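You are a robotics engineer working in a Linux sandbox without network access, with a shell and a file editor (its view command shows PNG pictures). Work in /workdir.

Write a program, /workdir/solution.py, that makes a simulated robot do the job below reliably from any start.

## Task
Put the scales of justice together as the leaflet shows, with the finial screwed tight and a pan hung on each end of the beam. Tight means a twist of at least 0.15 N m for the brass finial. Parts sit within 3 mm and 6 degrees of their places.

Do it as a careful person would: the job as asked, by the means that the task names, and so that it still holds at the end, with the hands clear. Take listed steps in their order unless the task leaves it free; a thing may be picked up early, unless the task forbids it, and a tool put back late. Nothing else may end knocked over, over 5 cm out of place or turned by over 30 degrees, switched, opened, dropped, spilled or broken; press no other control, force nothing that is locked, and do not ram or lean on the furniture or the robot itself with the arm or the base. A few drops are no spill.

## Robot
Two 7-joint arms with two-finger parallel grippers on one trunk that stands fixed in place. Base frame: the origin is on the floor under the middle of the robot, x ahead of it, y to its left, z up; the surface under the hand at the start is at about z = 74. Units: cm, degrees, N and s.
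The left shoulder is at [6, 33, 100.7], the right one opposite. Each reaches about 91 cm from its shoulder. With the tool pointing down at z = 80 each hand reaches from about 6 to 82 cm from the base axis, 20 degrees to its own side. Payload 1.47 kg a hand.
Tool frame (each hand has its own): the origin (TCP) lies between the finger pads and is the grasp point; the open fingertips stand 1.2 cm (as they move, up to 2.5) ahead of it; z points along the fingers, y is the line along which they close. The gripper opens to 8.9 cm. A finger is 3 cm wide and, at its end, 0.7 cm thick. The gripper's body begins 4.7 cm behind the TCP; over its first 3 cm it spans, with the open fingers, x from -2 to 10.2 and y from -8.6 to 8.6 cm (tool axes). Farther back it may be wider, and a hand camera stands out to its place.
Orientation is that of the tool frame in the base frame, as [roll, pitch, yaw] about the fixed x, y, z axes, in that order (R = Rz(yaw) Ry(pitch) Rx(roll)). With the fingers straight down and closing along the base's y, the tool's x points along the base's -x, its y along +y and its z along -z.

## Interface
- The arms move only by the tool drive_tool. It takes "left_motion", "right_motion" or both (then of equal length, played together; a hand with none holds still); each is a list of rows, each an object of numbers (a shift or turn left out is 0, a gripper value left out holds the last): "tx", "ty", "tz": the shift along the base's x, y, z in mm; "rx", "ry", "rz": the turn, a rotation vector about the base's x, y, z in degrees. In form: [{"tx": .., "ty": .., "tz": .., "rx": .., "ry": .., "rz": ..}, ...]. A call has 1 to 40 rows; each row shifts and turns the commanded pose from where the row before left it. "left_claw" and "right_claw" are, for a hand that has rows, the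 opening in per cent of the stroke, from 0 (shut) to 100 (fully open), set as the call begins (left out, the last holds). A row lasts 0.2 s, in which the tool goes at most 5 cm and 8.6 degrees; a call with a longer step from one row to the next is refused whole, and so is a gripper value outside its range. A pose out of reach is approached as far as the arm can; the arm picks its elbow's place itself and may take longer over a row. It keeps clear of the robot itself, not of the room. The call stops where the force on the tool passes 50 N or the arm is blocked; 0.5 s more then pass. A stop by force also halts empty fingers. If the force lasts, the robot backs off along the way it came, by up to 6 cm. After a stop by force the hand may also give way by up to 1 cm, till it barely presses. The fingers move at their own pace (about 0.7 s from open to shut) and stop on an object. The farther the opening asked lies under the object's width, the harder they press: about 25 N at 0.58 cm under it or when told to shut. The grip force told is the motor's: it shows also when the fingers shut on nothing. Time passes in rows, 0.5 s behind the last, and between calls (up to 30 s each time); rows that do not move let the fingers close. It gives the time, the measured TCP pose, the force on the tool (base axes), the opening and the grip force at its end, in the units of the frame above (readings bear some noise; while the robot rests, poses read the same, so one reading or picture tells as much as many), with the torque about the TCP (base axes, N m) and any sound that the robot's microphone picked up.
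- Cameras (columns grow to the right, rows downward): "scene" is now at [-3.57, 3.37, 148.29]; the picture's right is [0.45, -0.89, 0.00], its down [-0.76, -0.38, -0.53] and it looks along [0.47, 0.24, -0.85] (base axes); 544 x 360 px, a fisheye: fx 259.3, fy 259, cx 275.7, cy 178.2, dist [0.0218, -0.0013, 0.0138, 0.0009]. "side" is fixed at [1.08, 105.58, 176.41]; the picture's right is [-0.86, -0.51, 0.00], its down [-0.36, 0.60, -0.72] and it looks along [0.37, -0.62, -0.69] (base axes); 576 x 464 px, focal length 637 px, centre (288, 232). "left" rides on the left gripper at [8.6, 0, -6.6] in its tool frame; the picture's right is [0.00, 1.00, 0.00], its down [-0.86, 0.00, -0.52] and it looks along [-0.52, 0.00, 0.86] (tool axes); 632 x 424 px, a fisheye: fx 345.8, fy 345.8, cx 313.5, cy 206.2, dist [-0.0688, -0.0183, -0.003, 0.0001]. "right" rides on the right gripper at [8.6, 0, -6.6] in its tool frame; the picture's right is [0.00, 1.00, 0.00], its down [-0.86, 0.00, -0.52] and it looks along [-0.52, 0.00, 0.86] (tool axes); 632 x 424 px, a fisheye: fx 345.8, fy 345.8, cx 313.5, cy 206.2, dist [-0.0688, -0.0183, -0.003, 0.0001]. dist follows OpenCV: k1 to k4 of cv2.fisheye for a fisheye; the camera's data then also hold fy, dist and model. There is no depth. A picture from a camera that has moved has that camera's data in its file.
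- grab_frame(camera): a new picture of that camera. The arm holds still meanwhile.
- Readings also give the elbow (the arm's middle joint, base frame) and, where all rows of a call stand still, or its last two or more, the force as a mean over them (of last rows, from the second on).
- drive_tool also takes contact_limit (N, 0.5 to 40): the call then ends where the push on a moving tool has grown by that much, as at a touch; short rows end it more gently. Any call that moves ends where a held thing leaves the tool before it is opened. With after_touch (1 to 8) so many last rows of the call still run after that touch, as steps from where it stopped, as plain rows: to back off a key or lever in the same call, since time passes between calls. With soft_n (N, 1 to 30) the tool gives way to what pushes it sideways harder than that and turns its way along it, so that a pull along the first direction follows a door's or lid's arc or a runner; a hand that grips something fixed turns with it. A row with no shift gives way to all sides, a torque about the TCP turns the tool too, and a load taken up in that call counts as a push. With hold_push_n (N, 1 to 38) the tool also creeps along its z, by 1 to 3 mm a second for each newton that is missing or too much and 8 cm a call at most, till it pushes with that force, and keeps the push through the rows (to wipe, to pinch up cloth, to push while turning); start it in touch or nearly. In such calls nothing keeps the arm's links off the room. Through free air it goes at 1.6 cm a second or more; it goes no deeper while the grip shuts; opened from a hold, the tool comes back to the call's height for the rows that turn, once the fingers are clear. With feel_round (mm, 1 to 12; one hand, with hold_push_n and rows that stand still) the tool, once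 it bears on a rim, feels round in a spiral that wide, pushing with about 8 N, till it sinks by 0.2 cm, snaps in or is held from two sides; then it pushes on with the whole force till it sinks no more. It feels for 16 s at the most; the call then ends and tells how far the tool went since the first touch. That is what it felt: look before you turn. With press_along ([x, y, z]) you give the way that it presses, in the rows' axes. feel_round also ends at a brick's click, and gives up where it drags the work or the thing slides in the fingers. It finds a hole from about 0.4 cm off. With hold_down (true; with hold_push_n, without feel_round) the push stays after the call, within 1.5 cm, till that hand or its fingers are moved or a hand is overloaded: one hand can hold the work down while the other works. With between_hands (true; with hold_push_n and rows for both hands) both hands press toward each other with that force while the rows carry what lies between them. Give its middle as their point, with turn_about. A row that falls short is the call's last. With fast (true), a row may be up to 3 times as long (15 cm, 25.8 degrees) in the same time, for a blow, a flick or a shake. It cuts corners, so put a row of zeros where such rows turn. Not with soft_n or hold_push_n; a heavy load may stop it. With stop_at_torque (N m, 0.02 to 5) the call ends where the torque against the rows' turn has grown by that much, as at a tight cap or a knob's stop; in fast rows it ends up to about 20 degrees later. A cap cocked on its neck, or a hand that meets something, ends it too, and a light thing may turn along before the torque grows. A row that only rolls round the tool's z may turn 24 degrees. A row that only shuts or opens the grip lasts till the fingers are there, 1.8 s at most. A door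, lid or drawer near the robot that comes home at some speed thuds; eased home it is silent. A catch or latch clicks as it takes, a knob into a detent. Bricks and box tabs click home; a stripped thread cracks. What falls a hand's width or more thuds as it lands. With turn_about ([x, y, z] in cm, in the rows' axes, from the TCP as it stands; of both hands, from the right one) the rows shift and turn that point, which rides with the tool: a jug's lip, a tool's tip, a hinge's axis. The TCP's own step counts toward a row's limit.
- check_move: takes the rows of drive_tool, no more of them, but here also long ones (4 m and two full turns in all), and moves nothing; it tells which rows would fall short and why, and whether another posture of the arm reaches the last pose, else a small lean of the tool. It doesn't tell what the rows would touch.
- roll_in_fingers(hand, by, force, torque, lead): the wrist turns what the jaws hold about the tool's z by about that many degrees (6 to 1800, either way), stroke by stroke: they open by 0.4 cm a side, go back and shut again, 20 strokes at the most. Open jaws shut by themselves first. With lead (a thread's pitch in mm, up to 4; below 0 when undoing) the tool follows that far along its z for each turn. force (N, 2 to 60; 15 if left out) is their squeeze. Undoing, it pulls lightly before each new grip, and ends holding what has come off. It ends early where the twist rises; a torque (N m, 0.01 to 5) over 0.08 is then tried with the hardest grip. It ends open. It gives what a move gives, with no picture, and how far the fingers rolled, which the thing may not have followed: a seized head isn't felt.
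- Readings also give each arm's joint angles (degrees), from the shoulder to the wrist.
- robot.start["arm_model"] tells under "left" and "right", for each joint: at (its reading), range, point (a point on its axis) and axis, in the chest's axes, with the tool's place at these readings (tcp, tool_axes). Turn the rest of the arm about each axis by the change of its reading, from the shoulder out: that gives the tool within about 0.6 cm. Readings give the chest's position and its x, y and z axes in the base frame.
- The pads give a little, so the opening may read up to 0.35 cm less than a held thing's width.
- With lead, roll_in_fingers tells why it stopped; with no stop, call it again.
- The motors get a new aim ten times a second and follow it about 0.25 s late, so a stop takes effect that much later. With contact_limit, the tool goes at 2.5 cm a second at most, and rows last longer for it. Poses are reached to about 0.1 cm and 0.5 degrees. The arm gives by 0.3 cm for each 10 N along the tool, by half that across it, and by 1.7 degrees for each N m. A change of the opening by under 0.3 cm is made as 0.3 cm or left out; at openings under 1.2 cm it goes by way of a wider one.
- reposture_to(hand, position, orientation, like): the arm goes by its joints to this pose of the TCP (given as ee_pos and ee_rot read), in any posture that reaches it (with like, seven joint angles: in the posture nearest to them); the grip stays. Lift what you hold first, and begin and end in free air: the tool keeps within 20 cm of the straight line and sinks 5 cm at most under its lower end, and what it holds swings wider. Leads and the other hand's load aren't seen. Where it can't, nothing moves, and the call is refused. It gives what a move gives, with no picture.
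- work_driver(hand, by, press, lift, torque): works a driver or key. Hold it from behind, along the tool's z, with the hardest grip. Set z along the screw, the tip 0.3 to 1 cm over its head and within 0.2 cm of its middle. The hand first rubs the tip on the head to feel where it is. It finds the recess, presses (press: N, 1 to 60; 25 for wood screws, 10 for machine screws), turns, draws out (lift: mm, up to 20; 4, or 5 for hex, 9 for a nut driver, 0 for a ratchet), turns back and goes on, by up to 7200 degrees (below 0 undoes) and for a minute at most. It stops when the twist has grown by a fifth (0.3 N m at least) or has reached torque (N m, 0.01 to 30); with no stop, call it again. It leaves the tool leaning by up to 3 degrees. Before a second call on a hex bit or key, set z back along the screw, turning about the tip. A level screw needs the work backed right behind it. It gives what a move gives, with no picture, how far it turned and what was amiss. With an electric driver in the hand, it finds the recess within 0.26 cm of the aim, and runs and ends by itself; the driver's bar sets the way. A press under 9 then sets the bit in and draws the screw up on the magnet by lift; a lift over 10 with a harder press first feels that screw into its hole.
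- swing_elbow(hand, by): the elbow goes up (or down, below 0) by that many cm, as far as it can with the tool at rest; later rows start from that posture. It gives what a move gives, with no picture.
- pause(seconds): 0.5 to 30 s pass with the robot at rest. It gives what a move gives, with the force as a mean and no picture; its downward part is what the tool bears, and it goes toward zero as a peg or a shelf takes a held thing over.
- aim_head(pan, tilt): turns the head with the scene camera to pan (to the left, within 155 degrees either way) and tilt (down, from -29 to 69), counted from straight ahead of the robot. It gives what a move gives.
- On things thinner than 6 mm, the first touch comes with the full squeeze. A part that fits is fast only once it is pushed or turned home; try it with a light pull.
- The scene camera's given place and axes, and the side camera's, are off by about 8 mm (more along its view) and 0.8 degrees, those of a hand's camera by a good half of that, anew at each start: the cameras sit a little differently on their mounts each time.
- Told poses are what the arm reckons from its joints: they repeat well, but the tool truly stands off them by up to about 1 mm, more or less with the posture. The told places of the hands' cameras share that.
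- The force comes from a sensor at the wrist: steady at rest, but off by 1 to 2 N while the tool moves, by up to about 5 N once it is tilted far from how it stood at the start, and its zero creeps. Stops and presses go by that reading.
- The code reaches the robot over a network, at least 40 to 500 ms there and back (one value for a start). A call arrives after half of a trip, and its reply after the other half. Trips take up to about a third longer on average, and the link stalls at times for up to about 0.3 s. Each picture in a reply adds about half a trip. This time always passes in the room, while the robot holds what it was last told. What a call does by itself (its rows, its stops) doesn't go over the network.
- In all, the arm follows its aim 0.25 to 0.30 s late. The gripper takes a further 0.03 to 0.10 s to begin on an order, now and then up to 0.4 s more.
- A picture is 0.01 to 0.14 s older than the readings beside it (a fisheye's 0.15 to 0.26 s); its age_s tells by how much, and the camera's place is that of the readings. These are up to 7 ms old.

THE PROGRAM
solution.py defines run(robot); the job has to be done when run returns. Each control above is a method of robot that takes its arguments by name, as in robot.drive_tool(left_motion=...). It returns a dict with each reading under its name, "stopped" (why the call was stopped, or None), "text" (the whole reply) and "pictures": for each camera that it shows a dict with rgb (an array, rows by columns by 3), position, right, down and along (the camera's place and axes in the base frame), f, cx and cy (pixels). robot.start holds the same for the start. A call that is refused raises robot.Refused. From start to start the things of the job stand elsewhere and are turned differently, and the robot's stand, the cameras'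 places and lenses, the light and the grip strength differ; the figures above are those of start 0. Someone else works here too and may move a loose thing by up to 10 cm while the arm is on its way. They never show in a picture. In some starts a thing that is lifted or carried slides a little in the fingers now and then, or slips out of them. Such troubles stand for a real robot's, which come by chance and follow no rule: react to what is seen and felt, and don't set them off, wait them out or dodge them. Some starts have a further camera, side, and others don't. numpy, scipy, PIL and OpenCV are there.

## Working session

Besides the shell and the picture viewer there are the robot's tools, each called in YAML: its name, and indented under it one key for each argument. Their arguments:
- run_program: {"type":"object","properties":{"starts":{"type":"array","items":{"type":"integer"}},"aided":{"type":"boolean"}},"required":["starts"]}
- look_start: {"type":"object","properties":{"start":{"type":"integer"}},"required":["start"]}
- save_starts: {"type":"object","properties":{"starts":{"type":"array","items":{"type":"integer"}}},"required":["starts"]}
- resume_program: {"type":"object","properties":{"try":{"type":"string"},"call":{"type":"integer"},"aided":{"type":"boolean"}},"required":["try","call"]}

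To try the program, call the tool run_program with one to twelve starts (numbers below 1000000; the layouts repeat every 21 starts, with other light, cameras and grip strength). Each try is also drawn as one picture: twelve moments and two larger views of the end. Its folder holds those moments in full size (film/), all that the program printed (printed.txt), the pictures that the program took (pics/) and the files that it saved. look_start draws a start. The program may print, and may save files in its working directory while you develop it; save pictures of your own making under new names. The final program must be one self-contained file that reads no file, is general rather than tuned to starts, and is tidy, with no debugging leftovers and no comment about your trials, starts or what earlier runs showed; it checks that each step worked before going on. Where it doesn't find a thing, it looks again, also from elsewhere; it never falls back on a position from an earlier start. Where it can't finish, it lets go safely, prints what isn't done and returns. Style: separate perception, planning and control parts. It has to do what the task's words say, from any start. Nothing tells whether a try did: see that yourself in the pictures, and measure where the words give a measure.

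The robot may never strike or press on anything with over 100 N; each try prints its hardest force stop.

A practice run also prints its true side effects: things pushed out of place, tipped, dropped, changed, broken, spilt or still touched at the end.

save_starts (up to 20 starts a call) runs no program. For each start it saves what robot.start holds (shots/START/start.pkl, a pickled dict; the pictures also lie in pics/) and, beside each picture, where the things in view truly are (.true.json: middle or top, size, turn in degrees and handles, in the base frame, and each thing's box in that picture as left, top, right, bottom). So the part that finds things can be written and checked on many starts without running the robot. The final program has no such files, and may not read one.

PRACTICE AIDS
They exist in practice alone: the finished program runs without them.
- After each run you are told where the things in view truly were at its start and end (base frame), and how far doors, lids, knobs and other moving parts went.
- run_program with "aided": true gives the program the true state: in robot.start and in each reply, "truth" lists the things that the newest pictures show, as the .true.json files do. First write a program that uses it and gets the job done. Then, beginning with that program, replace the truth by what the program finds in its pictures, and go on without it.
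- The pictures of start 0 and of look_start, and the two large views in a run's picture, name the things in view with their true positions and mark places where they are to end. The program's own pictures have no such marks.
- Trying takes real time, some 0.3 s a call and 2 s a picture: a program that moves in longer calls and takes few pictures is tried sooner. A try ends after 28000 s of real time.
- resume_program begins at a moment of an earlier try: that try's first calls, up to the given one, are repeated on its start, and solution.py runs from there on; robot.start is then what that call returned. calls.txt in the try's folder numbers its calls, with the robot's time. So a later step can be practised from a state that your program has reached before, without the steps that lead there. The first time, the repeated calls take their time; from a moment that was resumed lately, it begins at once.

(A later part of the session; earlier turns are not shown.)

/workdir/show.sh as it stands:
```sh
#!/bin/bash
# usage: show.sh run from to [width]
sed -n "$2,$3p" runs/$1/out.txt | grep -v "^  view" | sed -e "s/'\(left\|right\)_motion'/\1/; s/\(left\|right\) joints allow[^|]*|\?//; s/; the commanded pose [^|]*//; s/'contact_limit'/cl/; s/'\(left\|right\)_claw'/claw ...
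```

```bash
cd /workdir && sed -n 300,567p src/i_job.py
```

```text
    def screw_finial(self):
        """Roll the finial down its thread till it is hard to turn; tells whether it then bears the twist."""
        self.grip_finial()
        try:
            stiff = any(self.hands.screw(self.hand, 1800, TWIST, THREAD_LEAD) for _ in range(4))
            return stiff and self.hands.bears_twist(self.hand, 1.2 * TIGHT)
        finally:
            self.let_go(2 * FINIAL_RADIUS + PLAY)

    def loosen_finial(self):
        self.grip_finial()
        try:
            self.hands.screw(self.hand, -540, 2 * TWIST, -THREAD_LEAD)
        finally:
            self.let_go(2 * FINIAL_RADIUS + PLAY)


# ---------------------------------------------------------------------------
# Control: the job, step by step
# ---------------------------------------------------------------------------

STEPS = ("column", "beam", "finial", "tightening", "pan", "pan", "inspection")
PATIENCE = 24            # tries at one step
IN_PLACE = (0.3, 4.5)    # cm and degrees; the angle leaves room for an error in measuring it


def in_place(deviation):
    """Whether a part that is seen so far from its seat counts as mounted."""
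    return deviation is not None and (np.array(apart(deviation, np.eye(4))) < IN_PLACE).all()


class Job(Handler):
    def __init__(self, robot):
        super().__init__(robot)
        self.tight = self.inspected = False
        self.setbacks = 0        # since the held part was taken
        self.approved = None     # where the plinth stood when it was last found workable

    def undone(self):
        return STEPS[len(self.scene.mounted) + self.tight + self.inspected:]

    def start(self):
        for self.hand in HANDS:
            self.park(routed=False)

    def free_seats(self, kind, *without):
        plinth = self.scene.plinth
        if not plinth or kind != self.undone()[0]:
            return []
        return [site for site in seats(plinth, kind) if self.space(plinth, *without).admits(kind, site, 0.8)]

    def survey(self):
        """Look the table over, from more and more places while something is missing."""
        scene, views = self.scene, []
        for lookouts in LOOKOUTS:
            views += self.tour(lookouts)
            scene.survey(views)
            if not scene.missing and all(part.fit > SURE_FIT for part in scene.parts if part.kind in scene.fallen):
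                return
        if scene.plinth:
            views += self.tour(self.round_plinth())
            kind = self.undone()[0]
            sites = seats(scene.plinth, kind) if kind in PARTS else []
            scene.search(views, [(kind, site.pose) for site in sites])
            for part in scene.others():
                if part.kind == kind and part.perched:
                    self.take_as_mounted(part, sites)
        if scene.missing:
            raise Trouble("not found: " + ", ".join(scene.missing))

    def take_as_mounted(self, part, sites):
        """A part that has fallen right onto its seat stays there."""
        for site in sites:
            if any(in_place(inv(site.pose) @ T) for T in part.pose @ symmetries(part.kind)):
                self.scene.parts.remove(part)
                self.scene.mounted.append((part.kind, inv(self.scene.plinth.pose) @ site.pose))
                return

    def measure(self, index):
        """How far a mounted part is from its seat, seen from here and, if it seems off, from other sides."""
        deviation = self.scene.deviation(index, [self.look_at_plinth()])
        return deviation if in_place(deviation) else self.scene.deviation(index, self.look_round_plinth())

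    def check_seat(self, index, deviation):
        """Make sure that a part is in its place; one that is not will be taken off and mounted anew."""
        kind, offset = self.scene.mounted[index]
        if not in_place(deviation):
            del self.scene.mounted[index]
            self.scene.fallen.add(kind)
            if deviation is not None:
                self.scene.parts.append(Thing(kind, self.scene.plinth.pose @ offset @ deviation, perched=True))
            raise Surprise(f"the {kind} is not seen in its place")
        distance, angle = apart(deviation, np.eye(4))
        print(f"the {kind} sits {10 * distance:.1f} mm and {angle:.1f} degrees from its place")

    def carry_out(self, thing, move):
        self.setbacks = 0
        self.pick(thing, move)
        self.way_back = self.way_off_seat()
        self.deliver(move.site)

    def way_off_seat(self):
        """The poses by which the held part comes free, if it was taken where it is threaded on its seat."""
        held = self.scene.held
        sites = [site for site in self.free_seats(held.kind) if apart(site.pose, held.pose)[0] < site.way[-1][2] + 0.3
                 and np.linalg.norm((site.pose - held.pose)[:2, 3]) < 1.5]
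        placing = self.planner.placing(self.hand, held.kind, self.grasp, sites, self.space())
        return [shift(*offset) @ self.tool for offset in placing[0].way] if placing else []

    def deliver(self, site):
        if site.rest is None:
            self.mount(self.free_seats(self.scene.held.kind))
            index = len(self.scene.mounted) - 1
            self.check_seat(index, self.measure(index))
        elif site.way:
            self.put_down(site)
        else:
            self.drag(site)

    def slide_plinth(self, suits=lambda plinth: True):
        """The shortest slide of the plinth to where it suits and the rest of the job is easy, or None."""
        if self.undone()[0] == "tightening":     # the loose finial covers all that the plinth could be held by
            return None
        plinth, bare = self.scene.plinth, self.space(*self.scene.parts)
        return self.planner.drag(plinth, self.space(plinth),
                                 lambda moved: suits(moved) and self.planner.workable(moved, bare, 3.5))

    def prepare(self):
        """A thing that should be moved before the next step, and the move, or None.

        That is the plinth if it is out of easy reach, or a part that the growing scales would shield."""
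        plinth, bare = self.scene.plinth, self.space(*self.scene.parts)
        if self.approved is None or apart(self.approved, plinth.pose)[0] > 1:
            move = None if self.planner.workable(plinth, bare, 6) else self.slide_plinth()
            if move:
                return plinth, move
            self.approved = plinth.pose
        for kind, model in list(stages(plinth))[1:]:
            for thing in self.scene.parts:
                if thing.kind == kind and not self.planner.takeable(thing, bare.plus(model)):
                    move = self.planner.choose(thing, [], self.space(thing))
                    if move:
                        return thing, move
        return None

    def way_to_seat(self, thing, *without):
        """The first move that brings a part to a seat, if these other things were gone, or None."""
        sites = self.free_seats(thing.kind, thing, *without)
        return self.planner.choose(thing, sites, self.space(thing, *without)) if sites else None

    def fetch(self, kind):
        """A part of this kind and the first move that brings it to its seat, else something that makes room for it."""
        things = [thing for thing in self.scene.parts if thing.kind == kind]
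        options = [(thing, move) for thing in things if (move := self.way_to_seat(thing))]
        if options:
            return min(options, key=lambda option: option[1].cost)
        for thing in things:
            for other, move in self.ways_to_make_room(thing):
                if move:
                    return other, move
        raise Trouble(f"the {kind} is out of reach")

    def draw_near(self, thing, space):
        return self.planner.drag(thing, space, lambda moved: self.planner.takeable(moved, space, 2.5))

    def ways_to_make_room(self, thing):
        """Draw a part nearer, clear away what keeps it from its seat, or move the plinth."""
        plinth, planner = self.scene.plinth, self.planner
        takeable = planner.takeable(thing, self.space(thing))
        if not takeable:
            yield thing, self.draw_near(thing, self.space(thing))
        centre = (plinth if takeable else thing).middle
        loose = sorted(self.scene.others(thing, plinth), key=lambda other: np.linalg.norm(other.middle - centre))
        for gone in (loose[:count + 1] for count in range(len(loose))):
            if self.way_to_seat(thing, *gone) or not takeable and self.draw_near(thing, self.space(thing, *gone)):
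                for other in reversed(gone):
                    yield other, planner.choose(other, [], self.space(other))
                break
        rest = self.space(thing, plinth)
        if takeable:
            yield plinth, self.slide_plinth()
        elif planner.takeable(thing, rest, 4):
            yield plinth, self.slide_plinth(lambda moved: planner.takeable(thing, rest.plus(moved), 4))
        elif drag := self.draw_near(thing, rest):
            yield plinth, self.slide_plinth(lambda moved: planner.slides_freely(thing, drag, rest.plus(moved)))

    def go_on_holding(self, to_seat):
        """Find a new way for the part that is still in the hand."""
        held = self.scene.held
        self.back_off()
        sites = self.free_seats(held.kind) if to_seat and not self.scene.missing else []
        move = self.planner.choose(held, sites, self.space(), (self.hand, self.grasp))
        if move is None:
            return self.drop_off()
        self.deliver(move.site)

    def drop_off(self):
        """Set the held part down on the freest spot, however it may come to rest."""
        spot, _ = self.space().free_spots()
        self.travel(hand_down(spot + 20 * Z))
        self.hands.straight(self.hand, hand_down(spot + 3 * Z), 0.4, contact_limit=FEELER)
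        self.scene.forget(self.scene.held)
        self.let_go(self.grasp.width + PLAY)

    def tighten(self):
        """Screw the finial home. If it turns stiff while it is still high, it is undone for a new try."""
        mounted, index = self.scene.mounted, STEPS.index("finial")
        stiff = self.screw_finial()
        mounted[index] = "finial", shift(z=FINIAL_SEAT)
        if not in_place(self.measure(index)):
            mounted[index] = "finial", shift(z=THREAD_TOP)
            if stiff:
                self.loosen_finial()
            if self.measure(index) is None:
                self.check_seat(index, None)
            raise Trouble("the finial has not gone down its thread")
        if not stiff:
            raise Trouble("the finial is not tight")
        print(f"the finial is home and bears a twist of over {TIGHT} N m")
        self.tight = True

    def inspect(self):
        views = self.look_round_plinth()
        for index in (3, 4):
            self.check_seat(index, self.scene.deviation(index, views))
        self.inspected = True

    def step(self):
        if self.scene.held:
            self.go_on_holding(self.setbacks < 3)
        elif self.scene.missing:
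            self.survey()
        elif self.undone()[0] == "inspection":
            self.inspect()
        elif job := self.prepare():
            self.carry_out(*job)
        elif self.undone()[0] == "tightening":
            self.tighten()
        else:
            self.carry_out(*self.fetch(self.undone()[0]))

    def attempt(self, action, *arguments):
        self.intent = None
        try:
            action(*arguments)
        except (Trouble, ValueError, cv2.error) as trouble:
            print(trouble)
            self.setbacks += 1
            if self.intent and not isinstance(trouble, Surprise):
                self.planner.shunned.append((*self.intent, np.inf if isinstance(trouble, Blocked) else SHUN))

    def work(self):
        self.attempt(self.start)
        tries = Counter()
        while self.undone() and tries[self.undone()] < PATIENCE:
            if not tries[self.undone()]:
                self.planner.shunned.clear()
            tries[self.undone()] += 1
            self.attempt(self.step)
        for _ in range(3):
            if self.scene.held:
                self.attempt(self.go_on_holding, False)
        self.attempt(self.park)
        print("Not done: " + ", ".join(self.undone()) if self.undone() else "The scales are put together.")


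def run(robot):
    Job(robot).work()
```

```bash
cd /workdir && cat src/e_kinematics.py src/f_grasps.py; cat log.py; cat dev.py
```

```text
# ---------------------------------------------------------------------------
# Planning: the arms' kinematics
# ---------------------------------------------------------------------------

WRIST_LENGTH = 24.7      # from the TCP back to the wrist
WRIST_OFFSET = 7.6       # from the tool's axis to the wrist
LONGEST_STRETCH = 64.2   # from the shoulder to the wrist, a little short of straight
TURN_WEIGHT = 20.0       # cm that count as much as one radian


class Arm:
    """Forward and inverse kinematics of one arm, for many postures at once."""

    def __init__(self, start, hand):
        model = start["arm_model"][hand]
        chest = pose(np.transpose(start["chest axes"]), start["chest position"])
        self.at = np.array(model["at"])
        self.low, self.high = np.transpose(model["range"])
        self.points = apply(chest, model["point"])
        self.axes = unit(np.array(model["axis"]) @ chest[:3, :3].T)
        self.crosses = np.cross(np.eye(3), self.axes[:, None])
        tool = chest @ pose(np.transpose(model["tool_axes"]), model["tcp"])
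        self.tool = pose(Rotation.from_matrix(tool[:3, :3]).as_matrix(), tool[:3, 3])
        self.shoulder = self.points[0]

    def stretch(self, tools):
        """How far the wrist is from the shoulder, at the least, for each pose of the tool."""
        x, y, z = np.einsum("...ij,...i->j...", tools[..., :3, :3], self.shoulder - tools[..., :3, 3])
        return np.hypot(np.hypot(x, y) - WRIST_OFFSET, z + WRIST_LENGTH)

    def forward(self, joints):
        """The tool's poses, and a point and the direction of each joint's axis."""
        angles = np.radians(joints - self.at)[..., None, None]
        R, t = np.tile(np.eye(3), (len(joints), 1, 1)), 0
        points, axes = [], []
        for i, cross in enumerate(self.crosses):
            points.append(R @ self.points[i] + t)
            axes.append(R @ self.axes[i])
            R = R @ (np.eye(3) + np.sin(angles[:, i]) * cross + (1 - np.cos(angles[:, i])) * (cross @ cross))
            t = points[-1] - R @ self.points[i]
        return pose(R, t) @ self.tool, np.stack(points, 1), np.stack(axes, 1)

    def solve(self, tools, joints, rounds, mobility=np.ones(7)):
        """Postures near the given ones for these poses, and whether they get there."""
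        for _ in range(rounds):
            reached, points, axes = self.forward(joints)
            turns = np.cross(reached[:, :3, :3], tools[:, :3, :3], axis=1).sum(2) / 2
            error = np.hstack([tools[:, :3, 3] - reached[:, :3, 3], TURN_WEIGHT * turns])
            rates = np.concatenate([np.cross(axes, reached[:, None, :3, 3] - points), TURN_WEIGHT * axes], 2)
            eased = rates * mobility[:, None]
            steps = np.degrees(eased @ np.linalg.solve(rates.transpose(0, 2, 1) @ eased + np.eye(6), error[..., None]))
            joints = joints + steps[..., 0] / np.maximum(1, np.abs(steps).max(1) / 20)
        return joints, np.linalg.norm(error, axis=1) < 0.1

    def postures(self, tools):
        """An elbow-up posture for each pose, and how awkward it is (infinite if out of reach)."""
        wrist = tools[:, :3, 3] - WRIST_LENGTH * tools[:, :3, 2] - self.shoulder
        joints = np.tile([0.0, 15, 0, 95, 0, 70, 0], (len(tools), 1))
        joints[:, 0] = -np.degrees(np.arctan2(wrist[:, 1], wrist[:, 0]))
        own = inv(self.forward(joints)[0]) @ tools
        joints[:, 6] = np.degrees(np.arctan2(own[:, 1, 0] - own[:, 0, 1], own[:, 0, 0] + own[:, 1, 1]))
        joints[:, 6] *= np.sign(self.axes[6] @ self.tool[:3, 2])
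        joints, reached = self.solve(tools, joints, 25, np.array([1, 1, 0.02, 1, 1, 1, 1]))
        joints[:, 6] = (joints[:, 6] + 180) % 360 - 180
        stretch = np.linalg.norm(self.forward(joints)[1][:, 4] - self.shoulder, axis=1)
        elbow, roll, bend, spin = joints[:, 3:].T
        usable = (reached & (stretch < LONGEST_STRETCH) & (elbow > 20) & (bend > -70) & (bend < 135)
                  & (joints > self.low + 15).all(1) & (joints < self.high - 15).all(1))
        cost = (np.maximum(stretch - 60, 0) ** 2 / 20 + (roll / 120) ** 2
                + np.maximum(1 - np.abs(bend) / 25, 0) + (np.maximum(np.abs(spin) - 100, 0) / 55) ** 2)
        return joints, np.where(usable, cost, np.inf)

    def follow(self, tools, joints):
        """The postures that the arm passes through along these poses, or None."""
        passed = []
        for tool in tools:
            (joints,), (reached,) = self.solve(tool[None], joints[None], 5)
            if not reached or (joints < self.low + 3).any() or (joints > self.high - 3).any():
                return None
            passed.append(joints)
        return np.array(passed)


# ---------------------------------------------------------------------------
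# Planning: the ways to hold each part
# ---------------------------------------------------------------------------

Grasp = namedtuple("Grasp", "tool width cost carries")   # tool: its pose in the part's frame


def pinch(width, tip, tilt, cost, frame=np.eye(4), carries=True):
    """A grasp along the frame's y, either way round.

    The hand leans from the frame's z towards its x, with the middle of the
    fingertips at tip (x, z). A grasp that does not carry only serves to drag."""
    tool = frame @ shift(tip[0], 0, tip[1]) @ turn(Y, tilt) @ turn(X, 180) @ shift(z=-fingertip(width))
    return [Grasp(tool @ turn(Z, spin), width, cost, carries) for spin in (0, 180)]


def sine_cosine(degrees):
    return np.array([np.sin(np.radians(degrees)), np.cos(np.radians(degrees))])


def plinth_grasps():
    """By the rod, else by the stud or the finial once the rod is covered."""
    for tilt in (0, 20, 40, 55):
        sine, cosine = sine_cosine(tilt)
        for azimuth, width in ((0, 0.5), (90, 1.0)):
            yield from pinch(width, (-sine, 12.5 - cosine), tilt, tilt / 60 + 1 - width, turn(Z, azimuth), False)
        for azimuth in range(0, 180, 30):
            for width, cost in ((0.45, 3), (2 * FINIAL_RADIUS, 6)):
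                tip = (-FINGER_HALF_WIDTH * cosine * (tilt > 0), FINIAL_SEAT + 0.25 + FINGER_HALF_WIDTH * sine)
                yield from pinch(width, tip, tilt, tilt / 60 + cost, turn(Z, azimuth), False)


def column_grasps():
    for tilt in (0, 12, 25, 40):
        yield from pinch(3.2, (0, 10.7) - 1.7 * sine_cosine(tilt), tilt, tilt / 60)
    for tilt in (45, 60, 75, 90, 110, 130):
        for bite in (1.2, 0.6):
            yield from pinch(2.55, (0, 6.0) - bite * sine_cosine(tilt), tilt, 2.2 - bite)


def beam_grasps():
    for tilt in (0, 15, 30, 45):
        tip = (-min(1.1, tilt / 23), 0.2 + FINGER_HALF_WIDTH * sine_cosine(tilt)[0])
        yield from pinch(1.95, tip, tilt, (tilt / 25) ** 2)
    for side in (90, -90):
        for bite in (0.55, 0.1):
            yield from pinch(BEAM_HEIGHT, (3.6, -bite), 0, 2 - bite, shift(z=BEAM_HEIGHT / 2) @ turn(X, side))
    for side in (90, -90, 121, -121):
        for tilt, bite in ((0, 0.75), (20, 0.3), (-20, 0.3)):
            yield from pinch(1.15, (3.6, -bite), tilt, 2 - bite, shift(z=BEAM_HEIGHT / 2) @ turn(X, side), False)
    for azimuth in (45, 65, 90, 115, 135, 225, 245, 270, 295, 315):
        for tilt in (20, 30, 40):
            yield from pinch(0.4, (0, 1.15 + tilt / 110), tilt, tilt / 20, shift(PIN_SPAN) @ turn(Z, azimuth), False)


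def finial_grasps():
    width = 2 * FINIAL_RADIUS
    for tilt in (0, 15):
        yield from pinch(width, (0, 0.4 + tilt / 50), tilt, tilt / 30)
    for tilt, floors in ((30, [-0.3, 0.15]), (45, [-0.3, 0.15]), (60, [-0.3, 0.15]), (75, [0.15]), (90, [-0.6]),
                         (110, [-0.3]), (130, [0.4])):
        for floor in floors:
            sine, cosine = FINGER_HALF_WIDTH * np.abs(sine_cosine(tilt))
            overlap = FINIAL_DRUM - floor - min(sine, 0.9) * (tilt < 70)
            yield from pinch(width, (0.2 - FINIAL_RADIUS + cosine, floor + sine), tilt, max(0.0, 1.5 - overlap))
    for aside in (0, 0.8):
        yield from pinch(FINIAL_HEIGHT, (aside, -0.35), 0, 2.5, shift(z=FINIAL_HEIGHT / 2) @ turn(X, 90))


def pan_grasps():
    for azimuth in range(0, 180, 15):
        for tilt in (0, 12, 25, 40):
            for low in (BOSS_BOTTOM + 0.2, BOSS_BOTTOM + 0.45):
                cost = tilt / 50 + abs(azimuth - 90) / 45 + 3 * (low - BOSS_BOTTOM - 0.2)
                yield from pinch(2.2, (0, low), tilt, cost, turn(Z, azimuth))


def is_lying_pan(kind, T):
    return kind == "pan" and lean(T) > 45


def upper_side(T):
    """The turn about a lying part's own axis that points its x upward."""
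    return turn(Z, np.degrees(np.arctan2(T[2, 1], T[2, 0])))


def lying_pan_grasps(T):
    """By the boss, from the side that is up, as deep as the fingers can go; across the dish for dragging."""
    for azimuth in (0, 18, -18, 32, -32):
        for tilt in (65, 85, 105, 125, 145):
            yield from pinch(6.75, (0, 0.8) - 0.7 * sine_cosine(tilt), tilt, 1, upper_side(T) @ turn(Z, azimuth), False)
    floor = apply(T, SHAPES["pan"].corners)[:, 2].min() + 0.11
    ends = [(side * FINGER_HALF_WIDTH, 0, fingertip(2.2)) for side in (1, -1)]
    for tilt in (50, 62, 74, 84, 92):
        sine, cosine = sine_cosine(tilt)
        for aside in (-1.0, -0.5, 0, 0.5, 0.85, 1.15, 1.45):
            for bite in np.arange(1.0, 0.15, -0.05):
                tip = (-aside * cosine - bite * sine, (BOSS_BOTTOM + BOSS_TOP) / 2 + aside * sine - bite * cosine)
                grasps = pinch(2.2, tip, tilt, 1.8 - 1.5 * bite, upper_side(T))
                if apply(T @ grasps[0].tool, ends)[:, 2].min() > floor:
                    yield from grasps
                    break


def finial_grip(plinth):
    """Where the TCP has to be to roll the finial by its drum, for this pose of the plinth."""
    return apply(plinth, (THREAD_TOP + 0.45 + fingertip(2 * FINIAL_RADIUS)) * Z)


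def box_distance(points, boxes):
    """How far each point lies outside the nearest box, along the axis where that is most."""
    middles, halves = boxes.mean(-1), np.diff(boxes)[..., 0] / 2
    return np.min([(np.abs(points - middle) - half).max(-1) for middle, half in zip(middles, halves)], axis=0)


def fitting(cloud, grasps):
    """The grasps in which a part's points touch nothing of the hand but the pads."""
    return [g for g in grasps if box_distance(apply(inv(g.tool), cloud), hand_boxes(g.width + 0.3)).min() > 0.02]


GRASPS = {kind: fitting(SHAPES[kind].cloud, grasps) for kind, grasps in (
    ("plinth", plinth_grasps()), ("column", column_grasps()), ("beam", beam_grasps()),
    ("finial", finial_grasps()), ("pan", pan_grasps()))}


def grasps_at(kind, T):
    """The ways to hold a part that has this pose."""
    return GRASPS[kind] + (fitting(SHAPES[kind].cloud, lying_pan_grasps(T)) if is_lying_pan(kind, T) else [])


def renewed(grasp, tool, thing):
    """A grasp that was planned with this tool pose, for the part as measured since: a lying pan may have rolled."""
    if not is_lying_pan(thing.kind, thing.pose):
        return grasp
    return grasp._replace(tool=upper_side(thing.pose) @ inv(upper_side(tool @ inv(grasp.tool))) @ grasp.tool)




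# ---- development logging ----
import sys,pickle,time,os,traceback
np.set_printoptions(precision=2,suppress=True,linewidth=200)
def _snap(job):
    sc=job.scene
    return dict(parts=[(p.kind,p.pose,p.perched) for p in sc.parts],mounted=list(sc.mounted),held=sc.held and (sc.held.kind,sc.held.pose),leaflet=sc.leaflet and sc.leaflet.pose,
      cal=(sc.calibration.mean.copy(),sc.calibration.information.copy(),sc.calibrated),fallen=set(sc.fallen),grasp=job.grasp and tuple(job.grasp),tight=job.tight,hand=job.hand)
_call=Hands.call; _TRUTH=[]
def _logged(self,control,**a):
    self.n=getattr(self,'n',0)+1
    try: r=_call(self,control,**a)
    except Trouble as e: print('   #%d REFUSED'%self.n,e); raise
    if r.get('truth') and len([t for t in r['truth'] if t['name']!='leaflet'])==6: _TRUTH[:]=r['truth']
    if control in('pause','grab_frame'): return r
    h=a.get('hand') or ('left' if 'left_motion' in a else 'right')
    o={k:(len(v) if k.endswith('motion') else np.round(v,1).tolist() if k!='hand' else v) for k,v in a.items() if k not in('like','orientation')}
    extra=' | '.join(l for l in r['text'].split('\n') if l and not l.startswith(('left_','right_','chest','head','time_s','truth','[','{')))[:400] if (r['stopped'] or control!='drive_tool' or 'feel_round' in a) else ''
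    print('   #%d t=%.0f %s %s -> p%s r%s F%s T%s w%.2f J%s %s'%(self.n,r['time_s'],control[:5],o,r[h+'_ee_pos'],r[h+'_ee_rot'],r[h+'_contact_force'],r[h+'_wrist_torque'][2],r[h+'_grip_width'],np.round(r[h+'_joint angles']).astype(int).tolist(),extra),flush=True)
    return r
Hands.call=_logged
_picture=Hands.picture
def _pic(self,hand):
    self.last_picture=_picture(self,hand); return self.last_picture
Hands.picture=_pic
_view=Job.view
def _v(self):
    v=_view(self); self.nv=getattr(self,'nv',0)+1
    p=dict(self.hands.last_picture); p['rgb']=cv2.imencode('.png',np.ascontiguousarray(p['rgb']))[1]
    pickle.dump(dict(picture=p,hand=self.hand,tool=self.tool,opening=self.hands.opening(self.hand),state=_snap(self),truth=self.hands.readings.get('truth'),call=self.hands.n),open('view%03d.pkl'%self.nv,'wb'))
    print('  view',self.nv,'call',self.hands.n); return v
Job.view=_v
def _wrap(cls,name,fmt):
    f=getattr(cls,name)
    def g(self,*a,**k):
        t=time.time(); r=f(self,*a,**k); print('  %s (%.1fs) %s'%(name,time.time()-t,fmt(self,a,r)),flush=True); return r
    setattr(cls,name,g)
def _p(T): return '%s yaw %.1f lean %.1f'%(T[:3,3],heading(T),lean(T))
_wrap(Scene,'survey',lambda s,a,r:'; '.join(p.kind+' '+_p(p.pose) for p in s.parts+[s.leaflet] if p)+' cal %s'%s.calibration.mean)
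_wrap(Scene,'search',lambda s,a,r:'; '.join(p.kind+' '+_p(p.pose)+' perched %s fit %.2f'%(p.perched,p.fit) for p in s.parts))
_wrap(Scene,'_confirm',lambda s,a,r:'%s %s %s fit %.2f rise %.2f'%(a[0].kind,r,_p(a[0].pose),a[0].fit,a[0].rise))
_wrap(Scene,'locate_held',lambda s,a,r:'%s in tool %s fit %.2f'%(_p(s.held.pose),(inv(a[0].tool)@s.held.pose)[:3,3],s.held.fit))
_wrap(Scene,'deviation',lambda s,a,r:'%s %s fit %.2f'%(s.mounted[a[0]][0],r is not None and _p(r),_FIT[0]))
_mv=lambda s,a,r: r and '%s cost %.1f %s w%.2f tool %s tilt %.0f -> %s %s'%(a[0].kind,r.cost,r.hand,r.grasp.width,r.tool[:3,3],180-lean(r.tool),'seat' if r.site.rest is None else 'table',_p(r.site.pose))
_wrap(Planner,'choose',_mv); _wrap(Planner,'drag',_mv)
_wrap(Planner,'route',lambda s,a,r:'to %s: %s'%(a[3][:3,3],r is not None and len(r)))
_wrap(Planner,'workable',lambda s,a,r:'%s %s'%(_p(a[0].pose),r))
_wrap(Handler,'lower',lambda s,a,r:'%s over %.2f'%(s.scene.held.kind,r))
_FIT=[0]; _adjust=adjust
def adjust(bodies,*a,**k):
    _adjust(bodies,*a,**k); _FIT[0]=bodies[0].fit
_print=print
_attempt=Job.attempt
def _att(self,action,*a):
    def act(*a):
        try: action(*a)
        except (ValueError,cv2.error): print('BUG',traceback.format_exc()); raise
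    _attempt(self,act,*a)
Job.attempt=_att
def run(robot):
    real=sys.stdout; sys.stdout=open('out.txt','w')
    try: Job(robot).work()
    except Exception: print(traceback.format_exc())
    sys.stdout.close(); sys.stdout=real
    print(' | '.join(l.strip().replace('the ','').replace(' has left fingers',' DROP') for l in open('out.txt') if not l.startswith('  ') and ' sits ' not in l and 'is home' not in l)[:1500])
    if _TRUTH:
        pl=[t for t in _TRUTH if 'plinth' in t['name']][0]; P=inv(shift(*pl['centre'][:2],74)@turn(Z,pl['yaw'])); worst=[0,0]
        for t in _TRUTH:
            k=t['name'].split()[-1]
            if k not in('column','beam','finial','pan'): continue
            c=apply(P,t['centre']); g=(8.5*np.sign(c[0])*(k=='pan'),0,dict(column=8.5,beam=15.2,finial=16.9,pan=11.8)[k])
            worst=np.maximum(worst,[np.linalg.norm(c-g),max(t['tilt'],abs((t['yaw']-pl['yaw']+90)%180-90)*(k in('pan','beam')))])
        print('VERDICT','OK' if worst[0]<.3 and worst[1]<6 else 'FAIL',worst)
import pickle,glob,json,time,sys
for f in sorted(glob.glob('/workdir/src/*.py')): exec(compile(open(f).read(),f,'exec'))
sys.path.insert(0,'/workdir')
from mont import *
np.set_printoptions(precision=3,suppress=True,linewidth=170)
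def overlay(view,pieces,box=True,size=620,screens=(),camera=None):
    cam=view.pose if camera is None else camera; pts=[];found=[]
    hands=[view.fingers]
    for i,p in enumerate(pieces):
        t=Trace(view,cam,p,[(s,T) for j,(s,_,T) in enumerate(pieces) if j!=i]+list(screens)+(hands if p[1]!='dark' else []),2)
        if len(t.pixels)==0: continue
        o,w=t.offsets(np.zeros(2),1.7); pts.append(t.pixels); found.append((t.pixels+t.normals*o[:,None])[w>0])
    if not pts: return view.rgb
    pts=np.vstack(pts); found=np.vstack(found)
    lo=np.maximum(pts.min(0)-10,0).astype(int); hi=np.minimum(pts.max(0)+10,view.size).astype(int)
    if not box: lo=np.zeros(2,int); hi=view.size
    k=min(8,size/max(hi-lo)); im=zoom(view.rgb,k,(*lo,*hi))
    for P,c in ((found,(0,255,0)),(pts,(255,0,0))):
        for a in P: cv2.circle(im,tuple(((a-lo+.5)*k-.5).round().astype(int).tolist()),1,c,-1)
    return im
NAMES={'marble plinth':'plinth','reeded column':'column','balance beam':'beam','hanging pan':'pan','brass finial':'finial'}
def report(sc,truth):
    for t in truth:
        if t['name'] not in NAMES: print('  ',t); continue
        k=NAMES[t['name']]; c=[p for p in sc.parts if p.kind==k]
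        if not c: print('  MISSING',k); continue
        p=min(c,key=lambda p:np.linalg.norm(p.middle-t['centre']))
        yaw=heading(p.pose) if k!='finial' else np.degrees(np.arctan2(p.pose[1,2],p.pose[0,2]))
        print('  ',k,(p.middle-t['centre']).round(2),round((yaw-t['yaw']+90)%180-90,1) if k!='column' else '',round(getattr(p,'fit',0),2),end=';')
    print()
def load(run,n):
    d=pickle.load(open(f'/workdir/runs/{run}/view{n:03d}.pkl','rb')); s=d['state']; sc=Scene()
    sc.calibration.mean,sc.calibration.information,sc.calibrated=s['cal'][0].copy(),s['cal'][1].copy(),s['cal'][2]
    sc.parts=[Thing(*p) for p in s['parts']]; sc.mounted+=s['mounted']; sc.fallen=s['fallen']
    if sc.plinth: sc.plinth.mounted=sc.mounted
    sc.held=s['held'] and Thing(*s['held']); sc.leaflet=None if s['leaflet'] is None else Thing('leaflet',s['leaflet'])
    if sc.held: sc.held.pose=d['tool']@inv(s['grasp'][0])
    return sc,loadview(run,n,sc),d
def loadview(run,n,sc):
    d=pickle.load(open(f'/workdir/runs/{run}/view{n:03d}.pkl','rb'))
    p=dict(d['picture']); p['rgb']=cv2.imdecode(p['rgb'],1)
    return View(d['hand'],p,sc.calibration,d['tool'],d['opening'])
def planner(n=0): return Planner(pickle.load(open(f'/workdir/shots/{n}/start.pkl','rb')))
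def space(sc,*wo): return Space([t for t in sc.parts+[sc.leaflet] if t and t not in wo],sc.calibration.table)
```

```bash
cd /workdir && wc -l runs/024_start39/out.txt && ./show.sh 024_start39 985 1100 220
```

```text
1471 runs/024_start39/out.txt
  survey (6.6s) plinth [60.83  4.3  74.  ] yaw 146.9 lean 0.0; pan [76.49 23.83 77.5 ] yaw -11.9 lean 106.6; leaflet [91.  -2.5 74. ] yaw 9.0 lean 0.0 cal [ 0.29  0.57  0.69 -0.   -0.    0.    0.24  0.11 -0.92  0.01  0. 
  workable (0.1s) [60.83  4.3  74.  ] yaw 146.9 lean 0.0 True
  choose (10.5s) pan cost 11.8 left w2.20 tool [73.37 16.83 76.97] tilt 15 -> table [ 42. -12.  74.] yaw 90.0 lean 0.0
  route (0.1s) to [ 44. -52. 108.]: 44
   #696 t=1834 drive {right: 18} -> p[43.97 -52.01 107.97] r[179.9 -0.2 0.0] F[0.1 0.0 -0.5] w8.88 J[-67 -13 35 110 8 81 -33] 
   #697 t=1836 repos {'hand': 'right' 'position': [44.0 -52.0 108.0]} -> p[43.98 -52.02 107.98] r[-179.8 0.0 0.2] F[-0.3 -0.2 -0.5] w8.88 J[-26 -10 0 110 0 81 -27] 
   #698 t=1837 drive {left: 1 claw: 40.4} -> p[44.02 51.99 107.95] r[-179.8 -0.1 -0.2] F[-0.1 -0.8 0.0] w3.65 J[-27 -11 0 110 0 81 -27] 
  route (0.1s) to [72.54 14.99 84.71]: 48
   #699 t=1842 drive {left: 22} -> p[72.5 15.07 84.73] r[179.6 14.7 -113.6] F[-0.2 -1.0 0.3] w3.65 J[10 53 18 60 -31 71 -82] 
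  _confirm (0.1s) pan True [76.56 23.86 77.5 ] yaw -12.0 lean 106.6 fit 0.92 rise -0.00
   #702 t=1845 drive {left: 1} -> p[72.68 15.25 83.83] r[179.7 14.7 -114.1] F[0.1 -0.8 0.5] w3.65 J[10 54 18 60 -31 70 -82] 
   #703 t=1850 drive {left: 17 cl: 6.0} -> p[73.43 16.86 77.13] r[179.7 14.7 -114.1] F[-0.3 -1.0 0.0] w3.65 J[9 59 16 62 -32 63 -81] 
   #704 t=1851 drive {left: 1 claw: 0.0} -> p[73.42 16.86 77.11] r[179.6 14.6 -114.1] F[-0.6 -1.1 0.3] w2.15 J[9 59 16 62 -32 63 -81] 
  route (6.7s) to [ 40.66 -13.01  83.99]: False
  route (0.1s) to [ 44.  52. 108.]: 51
   #705 t=1864 drive {left: 24} -> p[43.95 52.03 108.09] r[179.8 0.3 0.0] F[-0.2 -0.8 -0.6] w2.15 J[-22 -10 -4 109 -1 81 -26] 
   #706 t=1864 repos {'hand': 'left' 'position': [44.0 52.0 108.0]} -> p[44.0 51.98 107.98] r[179.8 0.3 -0.1] F[-0.3 -1.0 -0.3] w2.15 J[-22 -10 -4 109 -1 81 -26] 
  route (0.4s) to [ 40.66 -13.01  83.99]: 61
   #707 t=1870 drive {left: 24} -> p[40.64 -13.04 84.13] r[3.5 -87.6 -146.6] F[-0.7 -1.1 -0.2] w2.15 J[63 69 27 70 -93 123 140] 
  locate_held (0.2s) [ 42.14 -12.01  76.76] yaw 94.6 lean 1.8 in tool [-7.43  0.09  1.51] fit 0.86
   #710 t=1874 drive {left: 5 cl: 6.0} -> p[40.63 -12.84 82.95] r[-35.8 -88.6 -111.6] F[-0.1 -0.9 -0.4] w2.15 J[61 66 28 77 -94 120 142] 
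   #711 t=1876 drive {left: 11 cl: 3.0} -> p[40.63 -12.91 81.43] r[-33.0 -88.6 -114.3] F[0.0 -1.0 0.3] w2.12 J[62 69 27 75 -94 119 143]  stopped in row 10 (left hand): the force on the tool changed by as much as was aske
  lower (2.7s) pan over 0.02
   #712 t=1878 drive {left: 1 claw: 40.4} -> p[40.62 -12.91 81.42] r[-33.6 -88.6 -113.7] F[-0.4 -1.1 0.0] w3.60 J[62 69 27 75 -94 119 143] 
   #713 t=1880 drive {left: 10} -> p[37.32 -15.03 81.37] r[-33.2 -88.6 -114.1] F[-0.4 -1.1 0.0] w3.65 J[66 72 27 69 -93 122 141] 
  _confirm (0.1s) pan True [ 41.99 -12.    74.  ] yaw 90.9 lean 0.0 fit 0.93 rise 0.00
  choose (2.7s) pan cost 5.4 right w2.20 tool [ 41.47 -12.    84.14] tilt 12 -> seat [68.   -0.26 81.45] yaw -32.5 lean 0.0
  route (0.1s) to [ 44.  52. 108.]: 70
   #716 t=1887 drive {left: 30} -> p[37.3 -15.07 84.79] r[-40.8 -88.7 -106.6] F[-0.3 -1.0 0.0] w3.60 J[42 99 80 78 -166 153 113] 
   #717 t=1891 repos {'hand': 'left' 'position': [44.0 52.0 108.0]} -> p[43.96 52.02 108.01] r[-179.9 -0.2 -0.1] F[-0.2 -1.1 0.3] w3.65 J[-28 -11 1 110 0 81 -27] heard: thud
   #718 t=1892 drive {right: 1 claw: 40.4} -> p[43.99 -52.0 108.0] r[-179.8 0.0 0.2] F[-0.4 -0.1 -0.3] w3.60 J[-26 -10 0 110 0 81 -27] 
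  route (0.1s) to [ 39.81 -12.03  91.97]: 41
   #719 t=1896 drive {right: 17} -> p[39.81 -12.03 91.95] r[180.0 -12.0 1.1] F[-0.3 0.0 0.0] w3.60 J[-4 -21 38 146 10 42 25] 
  _confirm (0.1s) pan True [ 42.07 -11.99  74.  ] yaw 91.7 lean 0.0 fit 0.82 rise 0.00
   #722 t=1899 drive {right: 1} -> p[40.16 -12.07 90.98] r[-180.0 -12.0 1.6] F[-0.5 0.1 0.1] w3.60 J[-4 -20 38 146 9 40 25] 
   #723 t=1903 drive {right: 16 cl: 6.0} -> p[41.54 -12.04 84.15] r[-180.0 -12.0 1.6] F[-0.4 0.1 0.0] w3.60 J[-11 -6 44 148 -5 26 36] 
   #724 t=1904 drive {right: 1 claw: 0.0} -> p[41.54 -12.04 84.16] r[-180.0 -12.0 1.6] F[-0.4 0.0 0.0] w2.20 J[-11 -6 44 148 -5 26 36] 
  route (0.2s) to [73.04 -4.08 94.19]: 36
   #725 t=1907 drive {right: 17} -> p[57.82 -14.55 101.71] r[-168.9 -13.0 25.7] F[-0.8 -0.2 -0.1] w0.00 J[-6 6 22 106 13 58 -17]  heard: thud | stopped in row 10 (right hand): the held thing left the tool
the pan has left the fingers
   #726 t=1909 drive {right: 1 claw: 100.0} -> p[57.81 -14.57 101.71] r[-168.9 -13.1 25.7] F[-0.9 0.1 0.0] w8.85 J[-6 6 22 106 13 58 -17] 
  route (0.0s) to [ 58.  -8. 103.]: 21
   #727 t=1912 drive {right: 8} -> p[58.08 -8.12 102.98] r[-180.0 -34.9 0.0] F[-0.7 0.0 0.8] w8.88 J[5 0 24 119 -30 34 50] 
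  route (0.0s) to [ 58.  -6. 103.]: 17
   #730 t=1917 drive {right: 12} -> p[57.99 -6.02 102.97] r[179.9 -11.9 -70.1] F[0.0 0.0 0.0] w8.88 J[18 26 20 74 -20 85 109] 
  route (0.1s) to [ 58.  -6. 103.]: 53
   #733 t=1925 drive {right: 27} -> p[57.95 -5.97 102.98] r[179.9 -14.8 109.9] F[-0.5 0.3 -0.6] w8.85 J[-19 31 56 81 -11 78 -75] 
  route (0.1s) to [ 44. -52. 108.]: 44
   #736 t=1931 drive {right: 18} -> p[43.93 -51.99 108.04] r[-179.9 -0.3 -0.2] F[-0.3 0.0 -0.7] w8.88 J[-55 -12 25 110 5 81 -31] 
   #737 t=1932 repos {'hand': 'right' 'position': [44.0 -52.0 108.0]} -> p[44.0 -52.05 108.0] r[-179.9 -0.2 -0.1] F[-0.2 -0.1 -0.3] w8.88 J[-26 -10 -1 110 0 81 -27] 
   #738 t=1934 drive {left: 1 claw: 100.0} -> p[44.03 51.96 108.01] r[-179.9 -0.1 -0.1] F[-0.4 -1.2 0.3] w8.88 J[-28 -11 1 110 0 81 -27] 
  route (0.0s) to [ 58.  40. 103.]: 19
   #739 t=1936 drive {left: 8} -> p[57.96 40.01 103.04] r[180.0 -35.1 -0.1] F[-0.5 -1.0 0.1] w8.88 J[-18 -12 9 134 16 24 -21] 
  route (0.0s) to [ 58.  24. 103.]: 36
   #742 t=1942 drive {left: 16} -> p[57.98 24.02 103.03] r[179.9 -14.9 90.0] F[-0.5 -1.3 0.1] w8.88 J[-3 14 22 91 -19 82 112] 
  route (0.1s) to [ 58.  32. 103.]: 56
   #745 t=1949 drive {left: 27} -> p[57.98 32.0 103.0] r[179.9 -15.0 -89.9] F[-0.4 -1.3 0.2] w8.88 J[-37 10 35 97 9 75 -95] 
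  _confirm (0.2s) pan True [52.07 -3.02 74.  ] yaw 129.6 lean 0.0 fit 0.88 rise 0.00
  survey (10.8s) pan [52.07 -3.02 74.  ] yaw 129.6 lean 0.0; leaflet [91.  -2.5 74. ] yaw 9.0 lean 0.0 cal [ 0.29  0.57  0.69 -0.   -0.    0.    0.24  0.11 -0.92  0.01  0.    0.   74.  ]
  route (0.0s) to [ 44.  48. 104.]: 27
   #748 t=1966 drive {left: 17} -> p[43.95 47.95 104.06] r[179.8 -15.3 20.2] F[-0.3 -1.1 0.0] w8.88 J[-51 -29 25 134 16 58 -14] 
  route (0.0s) to [ 64.  50. 103.]: 22
   #751 t=1970 drive {left: 9} -> p[64.01 49.94 103.0] r[-179.9 -25.2 59.8] F[-0.4 -1.2 0.3] w8.88 J[-49 16 44 97 -37 60 68] 
  route (0.0s) to [ 62.  16. 103.]: 32
   #754 t=1975 drive {left: 12} -> p[61.98 16.07 102.92] r[-179.8 -29.9 0.1] F[-0.5 -1.1 0.0] w8.88 J[-47 5 68 115 -24 37 36] 
  route (0.0s) to [ 44.  52. 108.]: 37
   #757 t=1980 drive {left: 15} -> p[44.03 51.9 108.04] r[179.9 -0.3 0.1] F[0.0 -1.1 0.0] w8.88 J[-68 -14 36 110 8 81 -34] 
   #758 t=1982 repos {'hand': 'left' 'position': [44.0 52.0 108.0]} -> p[43.98 51.99 108.01] r[-180.0 0.1 0.1] F[-0.4 -1.2 0.3] w8.88 J[-27 -10 1 110 0 81 -26] 
  route (0.0s) to [ 42.  16. 104.]: 34
   #759 t=1985 drive {left: 13} -> p[41.97 15.96 104.02] r[179.8 -9.8 -60.0] F[-0.3 -1.2 0.2] w8.88 J[1 -23 18 128 15 67 -47] 
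  route (0.0s) to [ 44.  52. 108.]: 34
   #762 t=1990 drive {left: 13} -> p[44.03 52.05 107.97] r[180.0 -0.1 -0.2] F[-0.2 -1.2 0.2] w8.88 J[-23 -10 -3 110 0 81 -26] 
   #763 t=1991 repos {'hand': 'left' 'position': [44.0 52.0 108.0]} -> p[44.04 52.02 107.98] r[-179.9 -0.1 -0.3] F[-0.3 -1.4 0.1] w8.88 J[-23 -10 -3 110 -1 81 -26] 
  route (0.0s) to [ 44. -26. 104.]: 25
   #764 t=1993 drive {right: 10} -> p[44.02 -25.98 104.06] r[179.6 -14.9 -19.9] F[-0.6 -0.1 -0.2] w8.88 J[-14 -31 24 135 5 61 26] 
  route (0.0s) to [ 64. -28. 103.]: 20
   #767 t=1997 drive {right: 9} -> p[64.05 -27.93 103.01] r[179.7 -24.8 -59.8] F[0.3 0.3 -0.1] w8.88 J[-15 17 34 92 -36 72 88] 
  route (0.0s) to [ 64.   2. 103.]: 32
   #770 t=2003 drive {right: 18} -> p[63.95 2.07 103.02] r[179.8 -24.9 50.2] F[-1.1 0.1 0.1] w8.88 J[-17 38 63 84 -33 54 -2] 
  route (0.1s) to [ 44. -52. 108.]: 52
   #773 t=2010 drive {right: 20} -> p[43.92 -51.94 108.01] r[179.9 0.0 0.3] F[-0.5 -0.1 -0.3] w8.88 J[-70 -14 38 110 8 82 -34] 
   #774 t=2011 repos {'hand': 'right' 'position': [44.0 -52.0 108.0]} -> p[43.96 -52.05 107.98] r[-179.8 -0.1 -0.2] F[-0.7 0.1 -0.2] w8.88 J[-26 -10 -1 110 0 81 -26] 
  route (0.1s) to [ 42.  -2. 104.]: 45
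   #775 t=2016 drive {right: 18} -> p[41.96 -1.87 103.99] r[179.7 -9.9 60.1] F[-0.8 -0.2 -0.3] w8.88 J[8 -9 30 116 9 63 -26] 
  _confirm (0.4s) pan True [52.09 -3.01 74.  ] yaw 129.5 lean 0.0 fit 0.89 rise 0.00
  survey (27.5s) pan [52.09 -3.01 74.  ] yaw 129.5 lean 0.0; leaflet [91.  -2.5 74. ] yaw 9.0 lean 0.0 cal [ 0.29  0.57  0.69 -0.   -0.    0.    0.24  0.11 -0.92  0.01  0.    0.   74.  ]
not found: plinth
  route (0.0s) to [ 58.  -8. 103.]: 23
   #778 t=2048 drive {right: 11} -> p[58.04 -7.96 102.98] r[179.6 -34.9 0.4] F[-1.1 0.0 0.9] w8.88 J[-2 0 32 118 -30 34 50] 
  route (0.0s) to [ 58.  -6. 103.]: 17
   #781 t=2052 drive {right: 12} -> p[58.06 -6.04 102.91] r[179.8 -12.0 -70.0] F[-0.5 0.2 0.0] w8.85 J[11 27 29 74 -24 87 111] 
  route (0.1s) to [ 58.  -6. 103.]: 54
   #784 t=2060 drive {right: 27} -> p[57.99 -5.94 103.0] r[179.8 -14.8 110.3] F[-0.7 0.7 -0.4] w8.85 J[-26 38 70 80 -22 80 -69] 
  route (0.1s) to [ 44. -52. 108.]: 44
   #787 t=2066 drive {right: 18} -> p[43.96 -52.01 107.98] r[-180.0 0.1 0.1] F[-0.6 0.1 -0.6] w8.85 J[-70 -14 38 110 8 82 -34] 
```

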